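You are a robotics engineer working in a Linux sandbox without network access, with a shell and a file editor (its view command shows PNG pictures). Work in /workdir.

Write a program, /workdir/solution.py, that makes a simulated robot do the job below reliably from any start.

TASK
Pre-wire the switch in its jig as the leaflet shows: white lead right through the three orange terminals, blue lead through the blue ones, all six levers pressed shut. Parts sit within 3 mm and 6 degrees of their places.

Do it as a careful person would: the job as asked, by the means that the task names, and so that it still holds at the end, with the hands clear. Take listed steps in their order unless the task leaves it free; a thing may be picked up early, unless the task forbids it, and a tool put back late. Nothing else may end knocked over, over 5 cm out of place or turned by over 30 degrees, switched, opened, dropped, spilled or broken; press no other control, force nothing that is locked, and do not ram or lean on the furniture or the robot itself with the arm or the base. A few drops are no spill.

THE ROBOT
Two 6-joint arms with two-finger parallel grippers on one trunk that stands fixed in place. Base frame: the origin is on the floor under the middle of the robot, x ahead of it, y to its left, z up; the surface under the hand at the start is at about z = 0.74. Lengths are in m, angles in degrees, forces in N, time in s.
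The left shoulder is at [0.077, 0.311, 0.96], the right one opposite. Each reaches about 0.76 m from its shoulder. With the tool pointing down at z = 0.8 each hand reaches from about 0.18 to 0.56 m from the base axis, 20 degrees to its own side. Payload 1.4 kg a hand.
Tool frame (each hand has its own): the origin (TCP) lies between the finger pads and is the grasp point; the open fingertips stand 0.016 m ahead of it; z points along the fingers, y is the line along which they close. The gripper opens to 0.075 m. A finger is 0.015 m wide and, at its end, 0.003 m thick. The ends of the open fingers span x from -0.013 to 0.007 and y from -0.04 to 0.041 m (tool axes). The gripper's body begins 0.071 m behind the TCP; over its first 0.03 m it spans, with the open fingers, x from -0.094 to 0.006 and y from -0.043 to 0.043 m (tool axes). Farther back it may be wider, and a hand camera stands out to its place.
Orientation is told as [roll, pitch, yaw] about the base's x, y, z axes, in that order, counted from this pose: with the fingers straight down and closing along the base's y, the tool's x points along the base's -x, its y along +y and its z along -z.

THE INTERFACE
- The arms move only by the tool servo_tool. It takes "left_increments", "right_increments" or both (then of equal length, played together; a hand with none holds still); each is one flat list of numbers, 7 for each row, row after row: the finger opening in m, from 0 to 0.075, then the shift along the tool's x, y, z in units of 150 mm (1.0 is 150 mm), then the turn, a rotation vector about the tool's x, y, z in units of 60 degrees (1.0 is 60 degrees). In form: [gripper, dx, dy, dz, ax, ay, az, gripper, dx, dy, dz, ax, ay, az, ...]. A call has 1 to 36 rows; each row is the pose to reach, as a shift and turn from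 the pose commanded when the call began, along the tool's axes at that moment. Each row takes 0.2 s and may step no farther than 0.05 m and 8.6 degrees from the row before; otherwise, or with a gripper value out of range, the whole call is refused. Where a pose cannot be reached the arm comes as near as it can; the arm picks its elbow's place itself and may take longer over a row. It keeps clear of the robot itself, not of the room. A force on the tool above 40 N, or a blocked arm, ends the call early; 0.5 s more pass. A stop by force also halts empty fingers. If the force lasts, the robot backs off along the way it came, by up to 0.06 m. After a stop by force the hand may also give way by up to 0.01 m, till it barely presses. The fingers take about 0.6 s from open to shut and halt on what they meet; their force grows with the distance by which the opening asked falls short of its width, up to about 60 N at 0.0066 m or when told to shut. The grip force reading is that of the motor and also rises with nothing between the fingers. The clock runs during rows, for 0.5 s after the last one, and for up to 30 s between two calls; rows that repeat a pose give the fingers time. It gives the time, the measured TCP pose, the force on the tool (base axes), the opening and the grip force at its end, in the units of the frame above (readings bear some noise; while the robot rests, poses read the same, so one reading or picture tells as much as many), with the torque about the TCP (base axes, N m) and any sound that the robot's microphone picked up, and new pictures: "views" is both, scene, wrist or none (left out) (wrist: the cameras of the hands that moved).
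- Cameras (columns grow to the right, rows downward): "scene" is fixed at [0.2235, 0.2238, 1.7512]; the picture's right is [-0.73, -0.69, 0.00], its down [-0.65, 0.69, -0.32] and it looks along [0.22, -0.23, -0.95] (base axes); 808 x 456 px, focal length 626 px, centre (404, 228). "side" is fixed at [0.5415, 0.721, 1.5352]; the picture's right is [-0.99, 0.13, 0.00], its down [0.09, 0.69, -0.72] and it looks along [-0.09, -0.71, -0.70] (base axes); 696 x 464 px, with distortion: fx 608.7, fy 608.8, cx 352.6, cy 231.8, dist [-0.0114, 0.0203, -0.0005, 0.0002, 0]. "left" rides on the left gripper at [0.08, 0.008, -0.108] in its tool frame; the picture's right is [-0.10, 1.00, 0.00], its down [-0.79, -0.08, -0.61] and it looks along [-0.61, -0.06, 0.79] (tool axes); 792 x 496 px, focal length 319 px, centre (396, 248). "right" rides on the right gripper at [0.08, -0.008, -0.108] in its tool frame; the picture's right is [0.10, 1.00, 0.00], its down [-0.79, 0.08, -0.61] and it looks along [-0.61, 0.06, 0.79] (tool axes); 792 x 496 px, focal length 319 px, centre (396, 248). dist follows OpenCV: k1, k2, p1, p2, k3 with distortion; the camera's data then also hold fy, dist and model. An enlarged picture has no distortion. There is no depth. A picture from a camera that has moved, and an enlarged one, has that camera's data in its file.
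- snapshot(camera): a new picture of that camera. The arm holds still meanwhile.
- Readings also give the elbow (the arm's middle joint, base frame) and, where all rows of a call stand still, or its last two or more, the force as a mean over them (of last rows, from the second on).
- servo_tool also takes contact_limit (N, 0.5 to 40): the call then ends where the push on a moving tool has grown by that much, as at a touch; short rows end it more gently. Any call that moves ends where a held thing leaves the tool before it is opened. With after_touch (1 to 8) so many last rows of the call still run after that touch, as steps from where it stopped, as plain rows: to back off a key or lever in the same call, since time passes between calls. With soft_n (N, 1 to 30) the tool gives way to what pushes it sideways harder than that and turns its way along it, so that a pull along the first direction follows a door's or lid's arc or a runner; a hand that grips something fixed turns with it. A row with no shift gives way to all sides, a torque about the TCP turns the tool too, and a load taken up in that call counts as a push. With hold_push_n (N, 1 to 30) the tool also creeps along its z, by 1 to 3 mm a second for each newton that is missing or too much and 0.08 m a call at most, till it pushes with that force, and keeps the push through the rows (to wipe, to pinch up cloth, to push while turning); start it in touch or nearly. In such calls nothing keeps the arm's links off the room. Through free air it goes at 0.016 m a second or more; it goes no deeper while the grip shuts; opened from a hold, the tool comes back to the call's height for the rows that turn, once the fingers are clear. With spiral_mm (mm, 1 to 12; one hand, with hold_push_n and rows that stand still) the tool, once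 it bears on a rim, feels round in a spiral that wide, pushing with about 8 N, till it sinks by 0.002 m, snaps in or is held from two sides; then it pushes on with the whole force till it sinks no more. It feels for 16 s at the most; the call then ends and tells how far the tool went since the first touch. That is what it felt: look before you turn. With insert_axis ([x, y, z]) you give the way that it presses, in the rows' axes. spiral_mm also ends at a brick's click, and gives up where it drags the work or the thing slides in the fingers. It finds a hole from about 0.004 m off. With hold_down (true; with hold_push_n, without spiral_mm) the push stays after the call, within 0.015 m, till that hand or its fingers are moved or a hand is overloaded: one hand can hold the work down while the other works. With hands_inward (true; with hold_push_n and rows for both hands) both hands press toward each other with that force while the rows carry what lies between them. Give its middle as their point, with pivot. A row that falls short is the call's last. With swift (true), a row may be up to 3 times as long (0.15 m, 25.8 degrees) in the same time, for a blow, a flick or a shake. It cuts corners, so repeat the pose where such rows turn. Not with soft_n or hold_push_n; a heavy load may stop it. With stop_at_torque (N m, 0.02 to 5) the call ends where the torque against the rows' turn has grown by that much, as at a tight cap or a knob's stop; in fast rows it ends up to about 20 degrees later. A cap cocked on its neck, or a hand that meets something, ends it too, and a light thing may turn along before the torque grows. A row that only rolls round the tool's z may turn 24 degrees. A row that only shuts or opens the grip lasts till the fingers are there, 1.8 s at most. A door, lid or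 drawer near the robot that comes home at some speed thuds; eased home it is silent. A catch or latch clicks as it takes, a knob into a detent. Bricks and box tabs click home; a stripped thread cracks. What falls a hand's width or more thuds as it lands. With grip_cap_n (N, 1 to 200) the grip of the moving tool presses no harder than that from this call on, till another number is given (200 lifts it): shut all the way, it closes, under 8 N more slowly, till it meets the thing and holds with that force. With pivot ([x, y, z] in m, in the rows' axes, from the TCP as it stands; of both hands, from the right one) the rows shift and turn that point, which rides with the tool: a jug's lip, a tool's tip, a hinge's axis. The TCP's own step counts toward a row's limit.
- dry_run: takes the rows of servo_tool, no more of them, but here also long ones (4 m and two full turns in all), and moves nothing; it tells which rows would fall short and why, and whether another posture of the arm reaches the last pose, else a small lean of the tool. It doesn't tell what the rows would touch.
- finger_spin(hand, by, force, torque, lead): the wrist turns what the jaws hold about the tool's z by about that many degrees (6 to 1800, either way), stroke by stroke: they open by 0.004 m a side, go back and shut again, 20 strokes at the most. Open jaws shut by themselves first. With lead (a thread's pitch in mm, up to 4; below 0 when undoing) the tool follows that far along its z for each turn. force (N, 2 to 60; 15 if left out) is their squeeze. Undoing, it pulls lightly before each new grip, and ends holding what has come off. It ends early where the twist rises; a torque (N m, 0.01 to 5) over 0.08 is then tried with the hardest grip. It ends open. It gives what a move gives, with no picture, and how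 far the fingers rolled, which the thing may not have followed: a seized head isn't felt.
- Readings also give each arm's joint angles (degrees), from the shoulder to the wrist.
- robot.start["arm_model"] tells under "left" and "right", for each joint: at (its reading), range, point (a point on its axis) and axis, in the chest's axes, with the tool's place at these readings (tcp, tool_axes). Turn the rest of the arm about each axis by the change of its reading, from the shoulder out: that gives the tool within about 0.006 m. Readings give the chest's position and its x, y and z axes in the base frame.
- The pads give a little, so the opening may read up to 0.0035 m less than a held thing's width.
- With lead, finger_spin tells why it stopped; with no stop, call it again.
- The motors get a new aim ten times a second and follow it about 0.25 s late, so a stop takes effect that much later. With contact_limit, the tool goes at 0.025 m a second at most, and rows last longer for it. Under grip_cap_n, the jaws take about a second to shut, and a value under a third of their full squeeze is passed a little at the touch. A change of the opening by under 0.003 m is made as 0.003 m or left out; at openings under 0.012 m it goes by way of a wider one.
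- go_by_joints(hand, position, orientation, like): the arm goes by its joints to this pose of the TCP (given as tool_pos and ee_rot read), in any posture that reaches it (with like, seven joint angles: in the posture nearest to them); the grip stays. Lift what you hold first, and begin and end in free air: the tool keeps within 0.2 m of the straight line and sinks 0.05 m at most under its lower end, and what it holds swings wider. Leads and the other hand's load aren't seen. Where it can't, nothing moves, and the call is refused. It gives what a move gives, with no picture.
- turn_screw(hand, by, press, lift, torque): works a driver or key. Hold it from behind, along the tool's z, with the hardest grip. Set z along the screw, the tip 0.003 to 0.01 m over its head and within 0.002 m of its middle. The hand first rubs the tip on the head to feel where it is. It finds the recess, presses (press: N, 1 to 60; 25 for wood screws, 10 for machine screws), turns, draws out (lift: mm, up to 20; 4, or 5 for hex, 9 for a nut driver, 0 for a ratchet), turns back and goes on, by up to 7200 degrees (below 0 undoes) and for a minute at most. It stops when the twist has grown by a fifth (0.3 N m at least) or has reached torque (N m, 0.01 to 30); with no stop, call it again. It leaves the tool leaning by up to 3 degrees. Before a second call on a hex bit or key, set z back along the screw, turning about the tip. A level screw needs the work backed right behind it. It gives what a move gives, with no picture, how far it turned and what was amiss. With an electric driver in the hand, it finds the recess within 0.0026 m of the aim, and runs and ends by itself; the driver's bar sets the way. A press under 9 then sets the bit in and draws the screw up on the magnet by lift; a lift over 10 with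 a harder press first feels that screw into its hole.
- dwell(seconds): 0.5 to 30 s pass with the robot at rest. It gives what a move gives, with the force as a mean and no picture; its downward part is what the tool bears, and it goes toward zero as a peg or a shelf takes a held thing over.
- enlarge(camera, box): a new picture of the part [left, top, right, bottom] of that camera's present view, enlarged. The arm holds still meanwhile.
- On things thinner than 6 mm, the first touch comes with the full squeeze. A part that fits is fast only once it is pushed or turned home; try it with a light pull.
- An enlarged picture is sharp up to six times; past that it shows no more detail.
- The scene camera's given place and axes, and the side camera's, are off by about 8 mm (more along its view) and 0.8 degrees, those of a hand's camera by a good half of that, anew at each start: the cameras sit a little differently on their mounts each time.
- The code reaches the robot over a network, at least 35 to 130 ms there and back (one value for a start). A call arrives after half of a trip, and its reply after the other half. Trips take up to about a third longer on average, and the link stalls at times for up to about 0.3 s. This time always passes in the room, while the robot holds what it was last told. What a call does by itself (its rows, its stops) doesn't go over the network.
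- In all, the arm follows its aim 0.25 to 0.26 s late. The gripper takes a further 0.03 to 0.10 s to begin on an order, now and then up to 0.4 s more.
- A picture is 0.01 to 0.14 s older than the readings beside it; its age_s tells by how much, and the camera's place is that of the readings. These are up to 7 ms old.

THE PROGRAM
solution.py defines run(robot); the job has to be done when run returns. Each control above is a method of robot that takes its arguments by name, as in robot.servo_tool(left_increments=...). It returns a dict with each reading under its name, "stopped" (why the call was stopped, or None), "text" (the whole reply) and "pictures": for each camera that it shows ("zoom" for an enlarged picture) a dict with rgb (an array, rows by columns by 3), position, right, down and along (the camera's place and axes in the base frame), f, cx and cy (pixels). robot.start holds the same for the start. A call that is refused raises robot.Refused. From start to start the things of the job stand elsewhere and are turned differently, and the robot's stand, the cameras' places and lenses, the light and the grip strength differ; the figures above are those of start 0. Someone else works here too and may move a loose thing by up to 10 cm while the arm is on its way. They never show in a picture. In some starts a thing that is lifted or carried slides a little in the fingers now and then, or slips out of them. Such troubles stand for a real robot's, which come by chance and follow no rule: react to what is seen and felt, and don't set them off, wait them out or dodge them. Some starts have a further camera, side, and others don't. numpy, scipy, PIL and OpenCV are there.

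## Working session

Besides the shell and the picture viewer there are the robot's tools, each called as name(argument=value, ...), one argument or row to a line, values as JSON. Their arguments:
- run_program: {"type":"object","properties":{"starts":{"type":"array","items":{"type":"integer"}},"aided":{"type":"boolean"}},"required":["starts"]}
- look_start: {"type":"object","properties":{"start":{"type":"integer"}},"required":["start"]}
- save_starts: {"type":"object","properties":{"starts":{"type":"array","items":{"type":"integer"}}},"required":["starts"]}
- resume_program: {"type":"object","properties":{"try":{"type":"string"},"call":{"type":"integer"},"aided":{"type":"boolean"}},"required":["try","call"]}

Start 0 reads:
time_s: 0.0
left_tool_pos: [0.2691, 0.4585, 0.9927]
left_ee_rot: [0.3, 0.2, 0.4]
left_contact_force: [0.6, -0.7, 0.1]
left_wrist_torque: [0.02, 0.02, 0.0]
left_gripper_width: 0.075
left_grasp_force: 0.0
left_joint angles: [-31.9, 5.9, 0.0, 95.6, 78.6, 90.3, -31.5]
left_elbow: [0.1001, 0.3249, 1.2231]
right_tool_pos: [0.3054, -0.1312, 0.9651]
right_ee_rot: [0.7, -0.1, 0.6]
right_contact_force: [-0.1, 0.5, 0.4]
right_wrist_torque: [-0.01, 0.02, 0.02]
right_gripper_width: 0.075
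right_grasp_force: 0.2
right_joint angles: [30.0, 13.5, 0.0, 92.9, 73.3, 89.4, 29.5]
right_elbow: [0.131, -0.259, 1.2171]
chest position: [-0.0, 0.0, 0.9602]
chest axes: [[1.0, 0.0004, 0.0], [-0.0004, 1.0, 0.0], [0.0, 0.0, 1.0]]
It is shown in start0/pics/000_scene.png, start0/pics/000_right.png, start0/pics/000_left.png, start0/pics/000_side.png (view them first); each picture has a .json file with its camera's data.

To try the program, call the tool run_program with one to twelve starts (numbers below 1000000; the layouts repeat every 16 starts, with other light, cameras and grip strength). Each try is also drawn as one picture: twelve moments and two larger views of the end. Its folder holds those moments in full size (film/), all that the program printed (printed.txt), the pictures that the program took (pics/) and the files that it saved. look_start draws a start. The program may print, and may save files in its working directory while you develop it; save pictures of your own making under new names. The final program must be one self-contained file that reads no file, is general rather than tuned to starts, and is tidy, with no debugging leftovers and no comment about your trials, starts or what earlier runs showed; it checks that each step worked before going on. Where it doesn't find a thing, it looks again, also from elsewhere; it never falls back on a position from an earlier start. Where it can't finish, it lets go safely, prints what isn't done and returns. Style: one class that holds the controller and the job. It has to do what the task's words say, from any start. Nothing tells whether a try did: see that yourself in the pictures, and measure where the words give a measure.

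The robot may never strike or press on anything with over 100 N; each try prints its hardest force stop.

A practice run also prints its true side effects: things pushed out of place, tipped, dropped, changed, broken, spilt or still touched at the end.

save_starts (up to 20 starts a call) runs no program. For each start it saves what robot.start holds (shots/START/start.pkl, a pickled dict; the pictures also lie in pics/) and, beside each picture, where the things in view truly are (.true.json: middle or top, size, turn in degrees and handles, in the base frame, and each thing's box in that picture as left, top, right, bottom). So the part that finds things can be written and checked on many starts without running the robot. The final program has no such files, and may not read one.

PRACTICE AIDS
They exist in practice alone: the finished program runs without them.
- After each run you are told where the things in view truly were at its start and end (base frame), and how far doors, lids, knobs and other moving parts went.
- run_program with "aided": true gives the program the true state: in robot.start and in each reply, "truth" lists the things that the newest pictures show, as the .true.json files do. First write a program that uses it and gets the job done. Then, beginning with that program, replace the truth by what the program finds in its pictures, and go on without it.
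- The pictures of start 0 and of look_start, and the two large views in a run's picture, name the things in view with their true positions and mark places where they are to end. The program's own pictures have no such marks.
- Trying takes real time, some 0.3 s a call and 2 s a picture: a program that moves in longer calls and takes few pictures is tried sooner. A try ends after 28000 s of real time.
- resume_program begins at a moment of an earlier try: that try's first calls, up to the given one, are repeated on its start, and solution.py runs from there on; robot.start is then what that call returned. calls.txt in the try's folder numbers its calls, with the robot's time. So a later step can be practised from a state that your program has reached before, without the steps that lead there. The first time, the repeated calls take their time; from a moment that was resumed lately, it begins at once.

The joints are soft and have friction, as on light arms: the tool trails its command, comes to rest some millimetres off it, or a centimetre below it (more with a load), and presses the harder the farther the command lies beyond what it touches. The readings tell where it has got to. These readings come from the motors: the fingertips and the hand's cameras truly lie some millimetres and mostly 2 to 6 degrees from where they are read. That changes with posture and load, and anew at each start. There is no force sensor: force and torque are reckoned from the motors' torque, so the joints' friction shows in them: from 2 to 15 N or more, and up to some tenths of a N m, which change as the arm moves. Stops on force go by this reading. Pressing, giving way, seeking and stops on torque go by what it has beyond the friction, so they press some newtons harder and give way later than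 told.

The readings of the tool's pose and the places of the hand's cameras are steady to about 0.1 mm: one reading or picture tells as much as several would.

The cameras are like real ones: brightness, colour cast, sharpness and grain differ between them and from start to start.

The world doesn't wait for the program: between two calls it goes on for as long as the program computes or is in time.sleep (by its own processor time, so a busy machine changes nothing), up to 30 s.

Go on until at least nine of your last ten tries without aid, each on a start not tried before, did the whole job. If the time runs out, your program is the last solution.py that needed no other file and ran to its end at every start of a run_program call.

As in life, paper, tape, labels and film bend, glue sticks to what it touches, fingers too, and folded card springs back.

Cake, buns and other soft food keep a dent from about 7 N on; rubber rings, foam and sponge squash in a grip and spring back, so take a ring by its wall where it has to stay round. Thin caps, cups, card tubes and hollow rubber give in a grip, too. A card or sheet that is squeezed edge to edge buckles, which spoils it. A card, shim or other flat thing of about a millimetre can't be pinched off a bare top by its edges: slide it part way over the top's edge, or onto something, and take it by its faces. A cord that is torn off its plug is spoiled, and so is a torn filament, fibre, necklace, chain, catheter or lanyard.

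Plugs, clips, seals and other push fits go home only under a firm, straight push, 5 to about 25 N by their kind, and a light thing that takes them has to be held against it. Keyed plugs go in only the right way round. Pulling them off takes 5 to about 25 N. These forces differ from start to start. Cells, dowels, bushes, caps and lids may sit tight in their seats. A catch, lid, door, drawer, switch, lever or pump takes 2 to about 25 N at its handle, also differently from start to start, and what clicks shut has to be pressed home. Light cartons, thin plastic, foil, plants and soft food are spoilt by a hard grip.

```bash
cd /workdir; ls -laR . | head -50; for f in start0/pics/*.json; do echo $f; cat $f; echo; done; nproc; free -g; python3 -V
```

```text
.:
total 16
drwxr-xr-x  4 agent agent 4096 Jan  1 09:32 .
drwxr-xr-x 22 root  root  4096 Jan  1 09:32 ..
drwxr-xr-x  2 agent agent 4096 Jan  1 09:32 pics
drwxr-xr-x  3 agent agent 4096 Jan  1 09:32 start0

./pics:
total 8
drwxr-xr-x 2 agent agent 4096 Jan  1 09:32 .
drwxr-xr-x 4 agent agent 4096 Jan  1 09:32 ..

./start0:
total 12
drwxr-xr-x 3 agent agent 4096 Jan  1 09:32 .
drwxr-xr-x 4 agent agent 4096 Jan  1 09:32 ..
drwxr-xr-x 2 agent agent 4096 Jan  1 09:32 pics

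./start0/pics:
total 2192
drwxr-xr-x 2 agent agent   4096 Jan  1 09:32 .
drwxr-xr-x 3 agent agent   4096 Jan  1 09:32 ..
-rw-r--r-- 1 agent agent    195 Jan  1  1970 000_left.json
-rw-r--r-- 1 agent agent 611366 Jan  1  1970 000_left.png
-rw-r--r-- 1 agent agent    198 Jan  1  1970 000_right.json
-rw-r--r-- 1 agent agent 468868 Jan  1  1970 000_right.png
-rw-r--r-- 1 agent agent    199 Jan  1  1970 000_scene.json
-rw-r--r-- 1 agent agent 619763 Jan  1  1970 000_scene.png
-rw-r--r-- 1 agent agent    276 Jan  1  1970 000_side.json
-rw-r--r-- 1 agent agent 509632 Jan  1  1970 000_side.png
start0/pics/000_left.json
{"position": [0.1904, 0.4643, 1.1014], "right": [0.09, 0.996, 0.0044], "down": [0.7896, -0.0741, 0.6091], "along": [0.607, -0.0513, -0.7931], "f": 318.9, "cx": 396.0, "cy": 248.0, "age_s": 0.096}
start0/pics/000_right.json
{"position": [0.2259, -0.1402, 1.0733], "right": [-0.107, 0.9942, 0.0117], "down": [0.7856, 0.0774, 0.6139], "along": [0.6094, 0.0748, -0.7894], "f": 318.9, "cx": 396.0, "cy": 248.0, "age_s": 0.073}
start0/pics/000_scene.json
{"position": [0.2235, 0.2238, 1.7512], "right": [-0.7284, -0.6851, 0.0], "down": [-0.6497, 0.6907, -0.3176], "along": [0.2176, -0.2313, -0.9482], "f": 626.4, "cx": 404.0, "cy": 228.0, "age_s": 0.095}
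start0/pics/000_side.json
{"position": [0.5415, 0.721, 1.5352], "right": [-0.9913, 0.1315, 0.0], "down": [0.0915, 0.6902, -0.7178], "along": [-0.0944, -0.7116, -0.6963], "f": 608.7, "cx": 352.6, "cy": 231.8, "fy": 608.8, "dist": [-0.0114, 0.0203, -0.0005, 0.0002, 0], "model": "radial", "age_s": 0.096}
2
               total        used        free      shared  buff/cache   available
Mem:               3           0           3           0           0           3
Swap:              0           0           0
Python 3.13.15
```

View /workdir/start0/pics/000_scene.png

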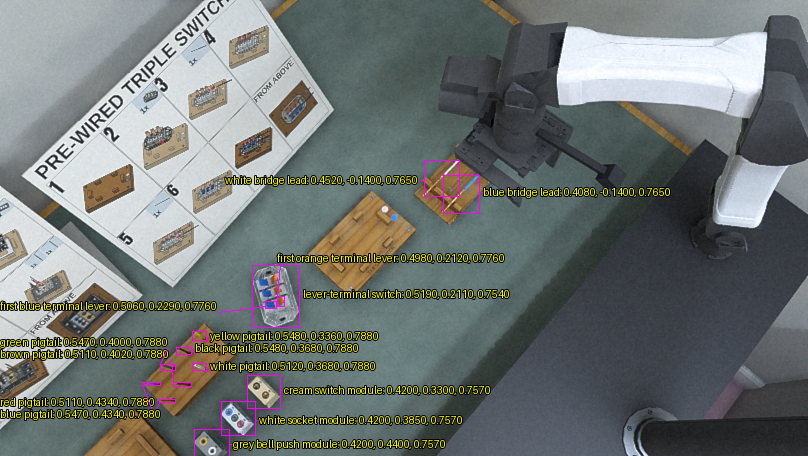

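View /workdir/start0/pics/000_right.png

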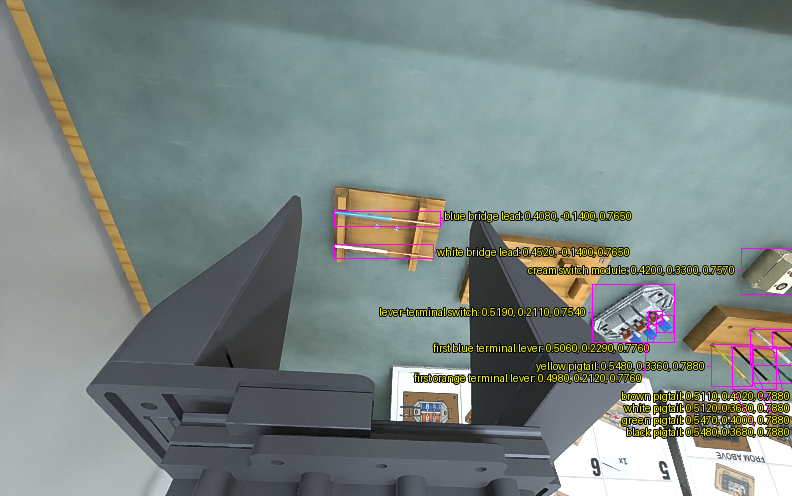

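View /workdir/start0/pics/000_left.png

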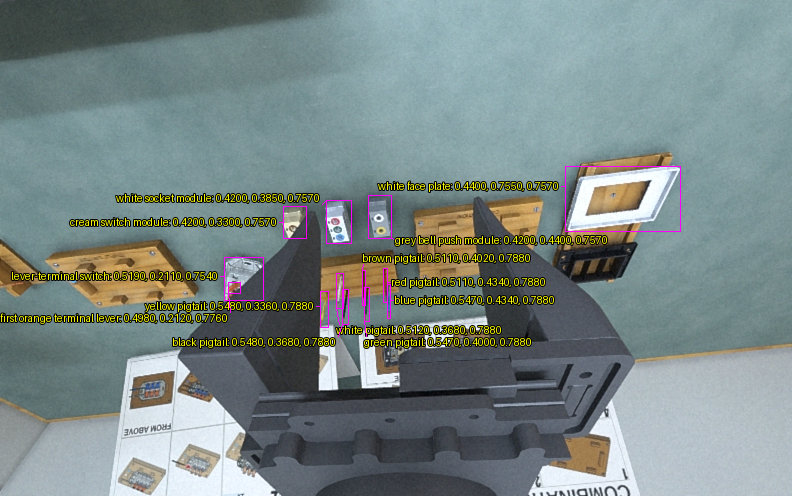

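View /workdir/start0/pics/000_side.png

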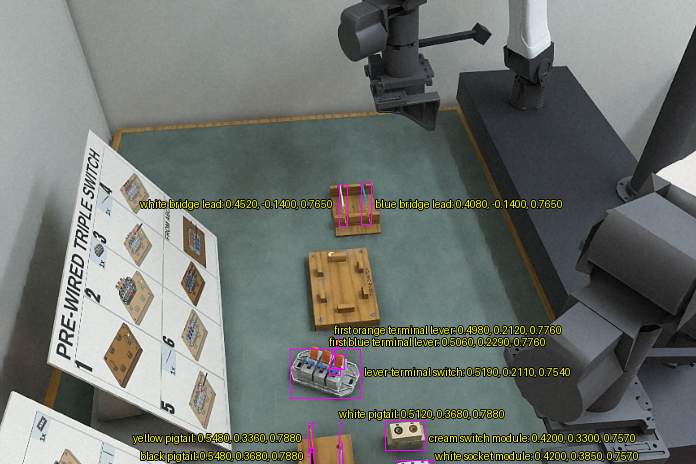

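save_starts(
  starts=[0,1,2,3,4,5,6,7,8,9,10,11,12,13,14,15],
)

```text
shots/0: start.pkl, pics/000_scene.true.json, pics/000_right.true.json, pics/000_left.true.json, pics/000_side.true.json
shots/1: start.pkl, pics/000_scene.true.json, pics/000_right.true.json, pics/000_left.true.json, pics/000_side.true.json
shots/2: start.pkl, pics/000_scene.true.json, pics/000_right.true.json, pics/000_left.true.json, pics/000_side.true.json
shots/3: start.pkl, pics/000_scene.true.json, pics/000_right.true.json, pics/000_left.true.json, pics/000_side.true.json
shots/4: start.pkl, pics/000_scene.true.json, pics/000_right.true.json, pics/000_left.true.json, pics/000_side.true.json
shots/5: start.pkl, pics/000_scene.true.json, pics/000_right.true.json, pics/000_left.true.json, pics/000_side.true.json
shots/6: start.pkl, pics/000_scene.true.json, pics/000_right.true.json, pics/000_left.true.json, pics/000_side.true.json
shots/7: start.pkl, pics/000_scene.true.json, pics/000_right.true.json, pics/000_left.true.json, pics/000_side.true.json
shots/8: start.pkl, pics/000_scene.true.json, pics/000_right.true.json, pics/000_left.true.json, pics/000_side.true.json
shots/9: start.pkl, pics/000_scene.true.json, pics/000_right.true.json, pics/000_left.true.json, pics/000_side.true.json
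shots/10: start.pkl, pics/000_scene.true.json, pics/000_right.true.json, pics/000_left.true.json, pics/000_side.true.json
shots/11: start.pkl, pics/000_scene.true.json, pics/000_right.true.json, pics/000_left.true.json, pics/000_side.true.json
shots/12: start.pkl, pics/000_scene.true.json, pics/000_right.true.json, pics/000_left.true.json, pics/000_side.true.json
shots/13: start.pkl, pics/000_scene.true.json, pics/000_right.true.json, pics/000_left.true.json, pics/000_side.true.json
shots/14: start.pkl, pics/000_scene.true.json, pics/000_right.true.json, pics/000_left.true.json, pics/000_side.true.json
shots/15: start.pkl, pics/000_scene.true.json, pics/000_right.true.json, pics/000_left.true.json, pics/000_side.true.json
```

```bash
cd /workdir; ls -la shots/0 shots/0/pics; for f in shots/0/pics/*scene.true.json; do echo $f; cat $f; echo; done; python3 -c "
import pickle
d=pickle.load(open('shots/0/start.pkl','rb'))
for k,v in d.items():
    if k=='pictures':
        for c,p in v.items(): print(c,{a:(b if a!='rgb' else b.shape) for a,b in p.items()})
    else: print(k,repr(v))
"; pip list 2>/dev/null
```

```text
shots/0:
total 4348
drwxr-xr-x  3 agent agent    4096 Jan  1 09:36 .
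drwxr-xr-x 18 agent agent    4096 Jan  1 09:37 ..
drwxr-xr-x  2 agent agent    4096 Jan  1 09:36 pics
-rw-r--r--  1 agent agent 4436327 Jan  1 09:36 start.pkl

shots/0/pics:
total 2236
drwxr-xr-x 2 agent agent   4096 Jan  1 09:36 .
drwxr-xr-x 3 agent agent   4096 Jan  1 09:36 ..
-rw-r--r-- 1 agent agent    195 Jan  1  1970 000_left.json
-rw-r--r-- 1 agent agent 629239 Jan  1  1970 000_left.png
-rw-r--r-- 1 agent agent   2841 Jan  1  1970 000_left.true.json
-rw-r--r-- 1 agent agent    198 Jan  1  1970 000_right.json
-rw-r--r-- 1 agent agent 478820 Jan  1  1970 000_right.png
-rw-r--r-- 1 agent agent   2783 Jan  1  1970 000_right.true.json
-rw-r--r-- 1 agent agent    199 Jan  1  1970 000_scene.json
-rw-r--r-- 1 agent agent 618535 Jan  1  1970 000_scene.png
-rw-r--r-- 1 agent agent   2899 Jan  1  1970 000_scene.true.json
-rw-r--r-- 1 agent agent    276 Jan  1  1970 000_side.json
-rw-r--r-- 1 agent agent 514512 Jan  1  1970 000_side.png
-rw-r--r-- 1 agent agent   2754 Jan  1  1970 000_side.true.json
shots/0/pics/000_scene.true.json
{"time_s": 0.0, "things": [{"name": "lever-terminal switch", "centre": [0.519, 0.211, 0.754], "size": [0.1, 0.058, 0.028], "yaw": 152.0, "tilt": 0, "foot_top_z": [0.74, 0.767], "box": [252, 265, 299, 327]}, {"name": "white bridge lead", "centre": [0.452, -0.14, 0.765], "size": [0.116, 0.004, 0.004], "yaw": -90.0, "tilt": 0, "foot_top_z": [0.763, 0.766], "box": [424, 160, 459, 196]}, {"name": "blue bridge lead", "centre": [0.408, -0.14, 0.765], "size": [0.116, 0.004, 0.004], "yaw": -90.0, "tilt": 0, "foot_top_z": [0.763, 0.766], "box": [443, 175, 479, 213]}, {"name": "grey bell push module", "centre": [0.42, 0.44, 0.757], "size": [0.022, 0.051, 0.034], "yaw": -90.0, "tilt": 0, "foot_top_z": [0.74, 0.774], "box": [194, 429, 229, 456]}, {"name": "white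 socket module", "centre": [0.42, 0.385, 0.757], "size": [0.022, 0.051, 0.034], "yaw": -90.0, "tilt": 0, "foot_top_z": [0.74, 0.774], "box": [221, 401, 255, 435]}, {"name": "cream switch module", "centre": [0.42, 0.33, 0.757], "size": [0.022, 0.051, 0.034], "yaw": -90.0, "tilt": 0, "foot_top_z": [0.74, 0.774], "box": [247, 375, 280, 408]}, {"name": "red pigtail", "centre": [0.511, 0.434, 0.788], "size": [0.004, 0.004, 0.076], "yaw": -90.0, "tilt": 2, "foot_top_z": [0.75, 0.826], "box": [159, 399, 175, 402]}, {"name": "brown pigtail", "centre": [0.511, 0.402, 0.788], "size": [0.004, 0.004, 0.076], "yaw": -90.0, "tilt": 2, "foot_top_z": [0.75, 0.826], "box": [173, 382, 191, 386]}, {"name": "white pigtail", "centre": [0.512, 0.368, 0.788], "size": [0.004, 0.004, 0.076], "yaw": -90.0, "tilt": 2, "foot_top_z": [0.75, 0.826], "box": [192, 363, 206, 370]}, {"name": "blue pigtail", "centre": [0.547, 0.434, 0.788], "size": [0.004, 0.004, 0.076], "yaw": -90.0, "tilt": 2, "foot_top_z": [0.75, 0.826], "box": [142, 382, 160, 385]}, {"name": "green pigtail", "centre": [0.547, 0.4, 0.788], "size": [0.004, 0.004, 0.076], "yaw": -90.0, "tilt": 2, "foot_top_z": [0.75, 0.826], "box": [160, 364, 175, 370]}, {"name": "black pigtail", "centre": [0.548, 0.368, 0.788], "size": [0.004, 0.004, 0.076], "yaw": -90.0, "tilt": 2, "foot_top_z": [0.75, 0.826], "box": [176, 347, 191, 354]}, {"name": "yellow pigtail", "centre": [0.548, 0.336, 0.788], "size": [0.004, 0.004, 0.076], "yaw": -90.0, "tilt": 2, "foot_top_z": [0.75, 0.826], "box": [192, 331, 206, 340]}, {"name": "first blue terminal lever", "centre": [0.506, 0.229, 0.776], "moves": "turns", "axis": [0.88, -0.47, 0.0], "pivot": [0.504, 0.225, 0.769], "now": 60.0, "shut_open": [0.0, 60.0], "box": [265, 301, 276, 308]}, {"name": "first orange terminal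 lever", "centre": [0.498, 0.212, 0.776], "moves": "turns", "axis": [-0.88, 0.47, 0.0], "pivot": [0.5, 0.216, 0.769], "now": 60.0, "shut_open": [0.0, 60.0], "box": [277, 296, 284, 306]}, {"name": "white face plate", "centre": [0.44, 0.755, 0.757], "size": [0.118, 0.079, 0.009], "yaw": -90.0, "tilt": 0, "foot_top_z": [0.753, 0.762]}]}
stopped None
text 'time_s: 0.0\nleft_tool_pos: [0.2691, 0.4585, 0.9927]\nleft_ee_rot: [0.3, 0.2, 0.4]\nleft_contact_force: [0.6, -0.7, 0.1]\nleft_wrist_torque: [0.02, 0.02, 0.0]\nleft_gripper_width: 0.075\nleft_grasp_force: 0.0\nleft_joint angles: [-31.9, 5.9, 0.0, 95.6, 78.6, 90.3, -31.5]\nleft_elbow: [0.1001, 0.3249, 1.2231]\nright_tool_pos: [0.3054, -0.1312, 0.9651]\nright_ee_rot: [0.7, -0.1, 0.6]\nright_contact_force: [-0.1, 0.5, 0.4]\nright_wrist_torque: [-0.01, 0.02, 0.02]\nright_gripper_width: 0.075\nright_grasp_force: 0.2\nright_joint angles: [30.0, 13.5, 0.0, 92.9, 73.3, 89.4, 29.5]\nright_elbow: [0.131, -0.259, 1.2171]\nchest position: [-0.0, 0.0, 0.9602]\nchest axes: [[1.0, 0.0004, 0.0], [-0.0004, 1.0, 0.0], [0.0, 0.0, 1.0]]'
time_s 0.0
left_tool_pos [0.2691, 0.4585, 0.9927]
left_ee_rot [0.3, 0.2, 0.4]
left_contact_force [0.6, -0.7, 0.1]
left_wrist_torque [0.02, 0.02, 0.0]
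left_gripper_width 0.075
left_grasp_force 0.0
left_joint angles [-31.9, 5.9, 0.0, 95.6, 78.6, 90.3, -31.5]
left_elbow [0.1001, 0.3249, 1.2231]
right_tool_pos [0.3054, -0.1312, 0.9651]
right_ee_rot [0.7, -0.1, 0.6]
right_contact_force [-0.1, 0.5, 0.4]
right_wrist_torque [-0.01, 0.02, 0.02]
right_gripper_width 0.075
right_grasp_force 0.2
right_joint angles [30.0, 13.5, 0.0, 92.9, 73.3, 89.4, 29.5]
right_elbow [0.131, -0.259, 1.2171]
chest position [-0.0, 0.0, 0.9602]
chest axes [[1.0, 0.0004, 0.0], [-0.0004, 1.0, 0.0], [0.0, 0.0, 1.0]]
scene {'position': array([0.2235, 0.2238, 1.7512]), 'right': array([-0.7284, -0.6851,  0.    ]), 'down': array([-0.6497,  0.6907, -0.3176]), 'along': array([ 0.2176, -0.2313, -0.9482]), 'f': 626.4, 'cx': 404.0, 'cy': 228.0, 'age_s': 0.095, 'rgb': (456, 808, 3)}
right {'position': array([ 0.2259, -0.1402,  1.0733]), 'right': array([-0.107 ,  0.9942,  0.0117]), 'down': array([0.7856, 0.0774, 0.6139]), 'along': array([ 0.6094,  0.0748, -0.7894]), 'f': 318.9, 'cx': 396.0, 'cy': 248.0, 'age_s': 0.073, 'rgb': (496, 792, 3)}
left {'position': array([0.1904, 0.4643, 1.1014]), 'right': array([0.09  , 0.996 , 0.0044]), 'down': array([ 0.7896, -0.0741,  0.6091]), 'along': array([ 0.607 , -0.0513, -0.7931]), 'f': 318.9, 'cx': 396.0, 'cy': 248.0, 'age_s': 0.096, 'rgb': (496, 792, 3)}
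side {'position': array([0.5415, 0.721 , 1.5352]), 'right': array([-0.9913,  0.1315,  0.    ]), 'down': array([ 0.0915,  0.6902, -0.7178]), 'along': array([-0.0944, -0.7116, -0.6963]), 'f': 608.7, 'cx': 352.6, 'cy': 231.8, 'fy': 608.8, 'dist': array([-0.0114,  0.0203, -0.0005,  0.0002,  0.    ]), 'model': 'radial', 'age_s': 0.096, 'rgb': (464, 696, 3)}
arm_model {'left': {'at': [-31.88, 5.86, 0.0, 95.57, 78.59, 90.32, -31.46], 'range': [[-148.0, 173.0], [-88.0, 118.0], [0.0, 0.0], [2.0, 175.0], [-88.0, 88.0], [2.0, 178.0], [-118.0, 118.0]], 'point': [[0.06, 0.3, -0.0409], [0.077, 0.3105, 0.0], [0.077, 0.3105, 0.0], [0.0999, 0.3248, 0.2626], [0.3139, 0.4579, 0.2729], [0.3474, 0.4788, 0.1989], [0.3137, 0.4581, 0.1636]], 'axis': [[0.0, 0.0, -1.0], [-0.5282, 0.8491, 0.0], [0.0, 0.0, 0.0], [-0.5282, 0.8491, 0.0], [-0.5282, 0.8491, 0.0], [0.8491, 0.5282, -0.0003], [0.0032, -0.0046, 1.0]], 'slides': [False, False, False, False, False, False, False], 'tcp': [0.2693, 0.4583, 0.0327], 'tool_axes': [[-1.0, -0.0073, 0.0032], [-0.0073, 1.0, 0.0046], [-0.0032, 0.0046, -1.0]]}, 'right': {'at': [30.02, 13.48, 0.0, 92.86, 73.26, 89.45, 29.48], 'range': [[-148.0, 173.0], [-88.0, 118.0], [0.0, 0.0], [2.0, 175.0], [-88.0, 88.0], [2.0, 178.0], [-118.0, 118.0]], 'point': [[0.06, -0.3, -0.0409], [0.0773, -0.29, 0.0], [0.0773, -0.29, 0.0], [0.1306, -0.2592, 0.2567], [0.3488, -0.1331, 0.2454], [0.3834, -0.1131, 0.1717], [0.3493, -0.1325, 0.1361]], 'axis': [[0.0, 0.0, 1.0], [-0.5003, 0.8658, 0.0], [0.0, 0.0, 0.0], [-0.5003, 0.8658, 0.0], [-0.5003, 0.8658, 0.0], [-0.8658, -0.5003, -0.007], [0.0013, 0.0119, -0.9999]], 'slides': [False, False, False, False, False, False, False], 'tcp': [0.3054, -0.1313, 0.005], 'tool_axes': [[-1.0, -0.0095, -0.0014], [-0.0095, 0.9999, 0.0119], [0.0013, 0.0119, -0.9999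]]}}
```

```bash
cd /workdir; python3 -c "
import json,pickle
for s in range(16):
    seen={}
    for c in ['scene','right','left','side']:
        d=json.load(open(f'shots/{s}/pics/000_{c}.true.json'))
        for t in d['things']: seen[t['name']]=t
    d=pickle.load(open(f'shots/{s}/start.pkl','rb'))
    print(s, d['left_tool_pos'], d['right_tool_pos'], d['chest position'], d['chest axes'][0], d['pictures']['scene']['position'], d['pictures']['side']['position'], [ (c,p['f'],p['rgb'].shape) for c,p in d['pictures'].items()])
    for n in ['lever-terminal switch','white bridge lead','blue bridge lead']:
        t=seen.get(n); print('   ',n,t and (t['centre'],t['yaw'],t['size'],t['foot_top_z']))
    print('   ',[ (n,t['now']) for n,t in seen.items() if 'lever' in n and 'now' in t], len(seen))
"
python3 -c "
from PIL import Image
ims=[Image.open(f'/workdir/shots/{s}/pics/000_scene.png') for s in range(16)]
print([i.size for i in ims])
for k in range(2):
    W=Image.new('RGB',(808*2,456*4))
    for i in range(8): W.paste(ims[k*8+i],((i%2)*808,(i//2)*456))
    W.save(f'/tmp/m{k}.png')
"; python3 -c "
import numpy,scipy,cv2,PIL;print(numpy.__version__,scipy.__version__,cv2.__version__,PIL.__version__)"; python3 -c "import matplotlib" ; python3 -c "import torch"; python3 -c "import mujoco"; which gcc g++
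```

```text
0 [0.2691, 0.4585, 0.9927] [0.3054, -0.1312, 0.9651] [-0.0, 0.0, 0.9602] [1.0, 0.0004, 0.0] [0.2235 0.2238 1.7512] [0.5415 0.721  1.5352] [('scene', 626.4, (456, 808, 3)), ('right', 318.9, (496, 792, 3)), ('left', 318.9, (496, 792, 3)), ('side', 608.7, (464, 696, 3))]
    lever-terminal switch ([0.519, 0.211, 0.754], 152.0, [0.1, 0.058, 0.028], [0.74, 0.767])
    white bridge lead ([0.452, -0.14, 0.765], -90.0, [0.116, 0.004, 0.004], [0.763, 0.766])
    blue bridge lead ([0.408, -0.14, 0.765], -90.0, [0.116, 0.004, 0.004], [0.763, 0.766])
    [('first blue terminal lever', 60.0), ('first orange terminal lever', 60.0)] 16
1 [0.2937, 0.4081, 0.9623] [0.3225, -0.2721, 0.9958] [0.0002, -0.0, 0.9601] [1.0, 0.0, 0.0] [0.1594 0.2246 1.7303] [0.7687 0.6545 1.4343] [('scene', 626.4, (456, 808, 3)), ('right', 318.9, (496, 792, 3)), ('left', 318.9, (496, 792, 3)), ('side', 601.6, (464, 696, 3))]
    lever-terminal switch ([0.557, 0.097, 0.754], -2.0, [0.1, 0.058, 0.028], [0.74, 0.767])
    white bridge lead ([0.452, -0.24, 0.765], -90.0, [0.116, 0.004, 0.004], [0.763, 0.766])
    blue bridge lead ([0.408, -0.24, 0.765], -90.0, [0.116, 0.004, 0.004], [0.763, 0.766])
    [('third orange terminal lever', 60.0), ('second orange terminal lever', 60.0)] 16
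2 [0.3044, 0.3827, 0.9631] [0.2748, -0.2817, 0.963] [0.0003, -0.0002, 0.9599] [1.0, 0.0, 0.0] [0.2345 0.2812 1.7013] [0.5759 0.6806 1.415 ] [('scene', 626.4, (456, 808, 3)), ('right', 318.9, (496, 792, 3)), ('left', 318.9, (496, 792, 3)), ('side', 608.7, (464, 696, 3))]
    lever-terminal switch ([0.438, 0.061, 0.754], 129.0, [0.1, 0.058, 0.028], [0.74, 0.767])
    white bridge lead ([0.452, -0.29, 0.765], -90.0, [0.116, 0.004, 0.004], [0.763, 0.766])
    blue bridge lead ([0.408, -0.29, 0.765], -90.0, [0.116, 0.004, 0.004], [0.763, 0.766])
    [('first blue terminal lever', 60.0), ('first orange terminal lever', 60.0)] 16
3 [0.2662, 0.0514, 0.9958] [0.3247, -0.223, 0.9643] [0.0, -0.0001, 0.9602] [1.0, 0.0, 0.0] [ 0.2845 -0.1003  1.7464] [0.0368 0.5394 1.3674] [('scene', 483.9, (456, 808, 3)), ('right', 318.9, (496, 792, 3)), ('left', 318.9, (496, 792, 3)), ('side', 608.7, (464, 696, 3))]
    lever-terminal switch ([0.497, 0.184, 0.754], -147.0, [0.1, 0.058, 0.028], [0.74, 0.767])
    white bridge lead ([0.502, -0.19, 0.765], -90.0, [0.116, 0.004, 0.004], [0.763, 0.766])
    blue bridge lead ([0.458, -0.19, 0.765], -90.0, [0.116, 0.004, 0.004], [0.763, 0.766])
    [('first blue terminal lever', 60.0), ('first orange terminal lever', 60.0), ('second blue terminal lever', 60.0), ('second orange terminal lever', 60.0), ('third blue terminal lever', 60.0), ('third orange terminal lever', 60.0)] 11
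4 [0.27, 0.4592, 0.9854] [0.3034, -0.1407, 0.9646] [0.0, -0.0002, 0.9599] [1.0, 0.0, 0.0] [0.145  0.2125 1.7099] [0.6197 0.7086 1.5427] [('scene', 470.3, (456, 808, 3)), ('right', 318.9, (496, 792, 3)), ('left', 318.9, (496, 792, 3)), ('side', 608.7, (464, 696, 3))]
    lever-terminal switch ([0.504, 0.208, 0.754], -54.0, [0.1, 0.058, 0.028], [0.74, 0.767])
    white bridge lead ([0.502, -0.14, 0.765], -90.0, [0.116, 0.004, 0.004], [0.763, 0.766])
    blue bridge lead ([0.458, -0.14, 0.765], -90.0, [0.116, 0.004, 0.004], [0.763, 0.766])
    [('third blue terminal lever', 60.0), ('third orange terminal lever', 60.0), ('second blue terminal lever', 60.0)] 16
5 [0.2691, 0.0508, 0.9658] [0.2993, -0.1451, 0.9644] [-0.0001, 0.0, 0.96] [1.0, 0.0, 0.0] [ 0.6026 -0.1441  1.6783] [0.0371 0.6998 1.0503] [('scene', 581.2, (456, 808, 3)), ('right', 318.9, (496, 792, 3)), ('left', 318.9, (496, 792, 3)), ('side', 608.7, (464, 696, 3))]
    lever-terminal switch ([0.423, 0.184, 0.754], 98.0, [0.1, 0.058, 0.028], [0.74, 0.767])
    white bridge lead ([0.452, -0.19, 0.765], -90.0, [0.116, 0.004, 0.004], [0.763, 0.766])
    blue bridge lead ([0.408, -0.19, 0.765], -90.0, [0.116, 0.004, 0.004], [0.763, 0.766])
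    [('third orange terminal lever', 60.0), ('second orange terminal lever', 60.0), ('third blue terminal lever', 60.0), ('first orange terminal lever', 60.0), ('second blue terminal lever', 60.0), ('first blue terminal lever', 60.0)] 16
6 [0.2785, 0.4391, 0.9631] [0.2817, -0.1774, 1.0201] [0.0001, -0.0, 0.9599] [1.0, 0.0, 0.0] [0.188  0.1515 1.7417] [0.6743 0.9439 1.762 ] [('scene', 464.8, (456, 808, 3)), ('right', 318.9, (496, 792, 3)), ('left', 318.9, (496, 792, 3)), ('side', 608.7, (464, 696, 3))]
    lever-terminal switch ([0.568, 0.193, 0.754], 163.0, [0.1, 0.058, 0.028], [0.74, 0.767])
    white bridge lead ([0.502, -0.19, 0.765], -90.0, [0.116, 0.004, 0.004], [0.763, 0.766])
    blue bridge lead ([0.458, -0.19, 0.765], -90.0, [0.116, 0.004, 0.004], [0.763, 0.766])
    [('first blue terminal lever', 60.0), ('first orange terminal lever', 60.0)] 16
7 [0.2936, 0.4139, 0.9954] [0.3381, -0.2511, 0.9859] [-0.0002, 0.0001, 0.96] [1.0, 0.0, 0.0] [ 0.4814 -0.0655  1.7936] [-0.0745  0.7056  1.2146] [('scene', 472.9, (456, 808, 3)), ('right', 318.9, (496, 792, 3)), ('left', 318.9, (496, 792, 3)), ('side', 608.7, (464, 696, 3))]
    lever-terminal switch ([0.509, 0.111, 0.754], 69.0, [0.1, 0.058, 0.028], [0.74, 0.767])
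    white bridge lead ([0.502, -0.24, 0.765], -90.0, [0.116, 0.004, 0.004], [0.763, 0.766])
    blue bridge lead ([0.458, -0.24, 0.765], -90.0, [0.116, 0.004, 0.004], [0.763, 0.766])
    [('first orange terminal lever', 60.0)] 16
8 [0.3381, 0.2069, 0.986] [0.2599, -0.0821, 0.9888] [0.0001, -0.0001, 0.9599] [1.0, 0.0, 0.0] [0.3625 0.2102 1.7012] [0.0755 0.7807 1.7497] [('scene', 586.2, (456, 808, 3)), ('right', 318.9, (496, 792, 3)), ('left', 318.9, (496, 792, 3)), ('side', 608.7, (464, 696, 3))]
    lever-terminal switch ([0.496, 0.293, 0.754], 73.0, [0.1, 0.058, 0.028], [0.74, 0.767])
    white bridge lead ([0.502, -0.09, 0.765], -90.0, [0.116, 0.004, 0.004], [0.763, 0.766])
    blue bridge lead ([0.458, -0.09, 0.765], -90.0, [0.116, 0.004, 0.004], [0.763, 0.766])
    [('third orange terminal lever', 60.0), ('second orange terminal lever', 60.0), ('third blue terminal lever', 60.0), ('second blue terminal lever', 60.0), ('first orange terminal lever', 60.0), ('first blue terminal lever', 60.0)] 16
9 [0.2459, 0.4814, 1.0066] [0.2626, -0.0728, 1.0112] [0.0, 0.0001, 0.96] [1.0, 0.0, 0.0] [0.2738 0.2171 1.7156] [-0.126   1.7846  2.0606] [('scene', 553.5, (456, 808, 3)), ('right', 318.9, (496, 792, 3)), ('left', 318.9, (496, 792, 3)), ('side', 608.7, (464, 696, 3))]
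    lever-terminal switch ([0.502, 0.3, 0.754], 178.0, [0.1, 0.058, 0.028], [0.74, 0.767])
    white bridge lead ([0.452, -0.09, 0.765], -90.0, [0.116, 0.004, 0.004], [0.763, 0.766])
    blue bridge lead ([0.408, -0.09, 0.765], -90.0, [0.116, 0.004, 0.004], [0.763, 0.766])
    [('first blue terminal lever', 60.0), ('first orange terminal lever', 60.0), ('second blue terminal lever', 60.0)] 16
10 [0.2785, 0.4373, 0.9631] [0.3034, -0.1356, 0.9639] [-0.0, -0.0001, 0.96] [1.0, 0.0004, 0.0] [0.0917 0.2711 1.7325] [0.7319 1.0263 1.6274] [('scene', 626.4, (456, 808, 3)), ('right', 318.9, (496, 792, 3)), ('left', 318.9, (496, 792, 3)), ('side', 608.7, (464, 696, 3))]
    lever-terminal switch ([0.56, 0.191, 0.754], -117.0, [0.1, 0.058, 0.028], [0.74, 0.767])
    white bridge lead ([0.452, -0.19, 0.765], -90.0, [0.116, 0.004, 0.004], [0.763, 0.766])
    blue bridge lead ([0.408, -0.19, 0.765], -90.0, [0.116, 0.004, 0.004], [0.763, 0.766])
    [('third blue terminal lever', 60.0)] 16
11 [0.324, 0.0861, 0.9649] [0.2985, -0.1478, 0.9643] [0.0, 0.0001, 0.9601] [1.0, 0.0, 0.0] [0.6394 0.1423 1.7016] [0.3508 0.7197 1.3219] [('scene', 484.6, (456, 808, 3)), ('right', 318.9, (496, 792, 3)), ('left', 318.9, (496, 792, 3)), ('side', 608.7, (464, 696, 3))]
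    lever-terminal switch ([0.395, 0.198, 0.754], 13.0, [0.1, 0.058, 0.028], [0.74, 0.767])
    white bridge lead ([0.452, -0.19, 0.765], -90.0, [0.116, 0.004, 0.004], [0.763, 0.766])
    blue bridge lead ([0.408, -0.19, 0.765], -90.0, [0.116, 0.004, 0.004], [0.763, 0.766])
    [('third blue terminal lever', 60.0), ('second blue terminal lever', 60.0), ('third orange terminal lever', 60.0), ('second orange terminal lever', 60.0), ('first blue terminal lever', 60.0), ('first orange terminal lever', 60.0)] 16
12 [0.2925, 0.4099, 0.9622] [0.2919, -0.2648, 0.9634] [0.0, -0.0, 0.96] [1.0, 0.0, 0.0] [0.4684 0.1475 1.7525] [0.4116 1.0056 1.6265] [('scene', 626.4, (456, 808, 3)), ('right', 318.9, (496, 792, 3)), ('left', 318.9, (496, 792, 3)), ('side', 608.7, (464, 696, 3))]
    lever-terminal switch ([0.46, 0.137, 0.754], 90.0, [0.1, 0.058, 0.028], [0.74, 0.767])
    white bridge lead ([0.452, -0.24, 0.765], -90.0, [0.116, 0.004, 0.004], [0.763, 0.766])
    blue bridge lead ([0.408, -0.24, 0.765], -90.0, [0.116, 0.004, 0.004], [0.763, 0.766])
    [('first orange terminal lever', 60.0), ('first blue terminal lever', 60.0)] 16
13 [0.2931, 0.4075, 0.9671] [0.2194, -0.5084, 0.9626] [0.0001, -0.0001, 0.9601] [1.0, 0.0, 0.0] [ 0.1697 -0.2626  1.8189] [0.1238 0.3954 1.7113] [('scene', 584.7, (456, 808, 3)), ('right', 318.9, (496, 792, 3)), ('left', 318.9, (496, 792, 3)), ('side', 608.7, (464, 696, 3))]
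    lever-terminal switch ([0.453, 0.077, 0.754], -141.0, [0.1, 0.058, 0.028], [0.74, 0.767])
    white bridge lead ([0.502, -0.24, 0.765], -90.0, [0.116, 0.004, 0.004], [0.763, 0.766])
    blue bridge lead ([0.458, -0.24, 0.765], -90.0, [0.116, 0.004, 0.004], [0.763, 0.766])
    [('third blue terminal lever', 60.0), ('second blue terminal lever', 60.0)] 16
14 [0.2817, 0.436, 0.9616] [0.3024, -0.1393, 0.9641] [-0.0, 0.0, 0.9601] [1.0, 0.0, 0.0] [0.6104 0.2067 1.78  ] [ 0.1213 -0.1055  2.1048] [('scene', 626.4, (456, 808, 3)), ('right', 318.9, (496, 792, 3)), ('left', 318.9, (496, 792, 3)), ('side', 608.7, (464, 696, 3))]
    lever-terminal switch ([0.451, 0.183, 0.754], 111.0, [0.1, 0.058, 0.028], [0.74, 0.767])
    white bridge lead ([0.452, -0.19, 0.765], -90.0, [0.116, 0.004, 0.004], [0.763, 0.766])
    blue bridge lead ([0.408, -0.19, 0.765], -90.0, [0.116, 0.004, 0.004], [0.763, 0.766])
    [('first orange terminal lever', 60.0), ('first blue terminal lever', 60.0), ('second orange terminal lever', 60.0)] 16
15 [0.2794, 0.4366, 0.9827] [0.2991, -0.1462, 0.9644] [-0.0001, -0.0, 0.9601] [1.0, 0.0, 0.0] [ 0.3243 -0.0705  1.735 ] [0.8657 0.6769 1.3803] [('scene', 511.6, (456, 808, 3)), ('right', 318.9, (496, 792, 3)), ('left', 318.9, (496, 792, 3)), ('side', 594.1, (464, 696, 3))]
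    lever-terminal switch ([0.505, 0.173, 0.754], -124.0, [0.1, 0.058, 0.028], [0.74, 0.767])
    white bridge lead ([0.502, -0.19, 0.765], -90.0, [0.116, 0.004, 0.004], [0.763, 0.766])
    blue bridge lead ([0.458, -0.19, 0.765], -90.0, [0.116, 0.004, 0.004], [0.763, 0.766])
    [('third blue terminal lever', 60.0), ('second blue terminal lever', 60.0), ('first blue terminal lever', 60.0)] 16
[(808, 456), (808, 456), (808, 456), (808, 456), (808, 456), (808, 456), (808, 456), (808, 456), (808, 456), (808, 456), (808, 456), (808, 456), (808, 456), (808, 456), (808, 456), (808, 456)]
2.3.5 1.16.1 4.12.0 12.3.0Traceback (most recent call last):
  File "<string>", line 1, in <module>
    import matplotlib
ModuleNotFoundError: No module named 'matplotlib'
Traceback (most recent call last):
  File "<string>", line 1, in <module>
    import torch
ModuleNotFoundError: No module named 'torch'
which: no gcc in (/usr/local/sbin:/usr/local/bin:/usr/sbin:/usr/bin:/sbin:/bin)
which: no g++ in (/usr/local/sbin:/usr/local/bin:/usr/sbin:/usr/bin:/sbin:/bin)
```

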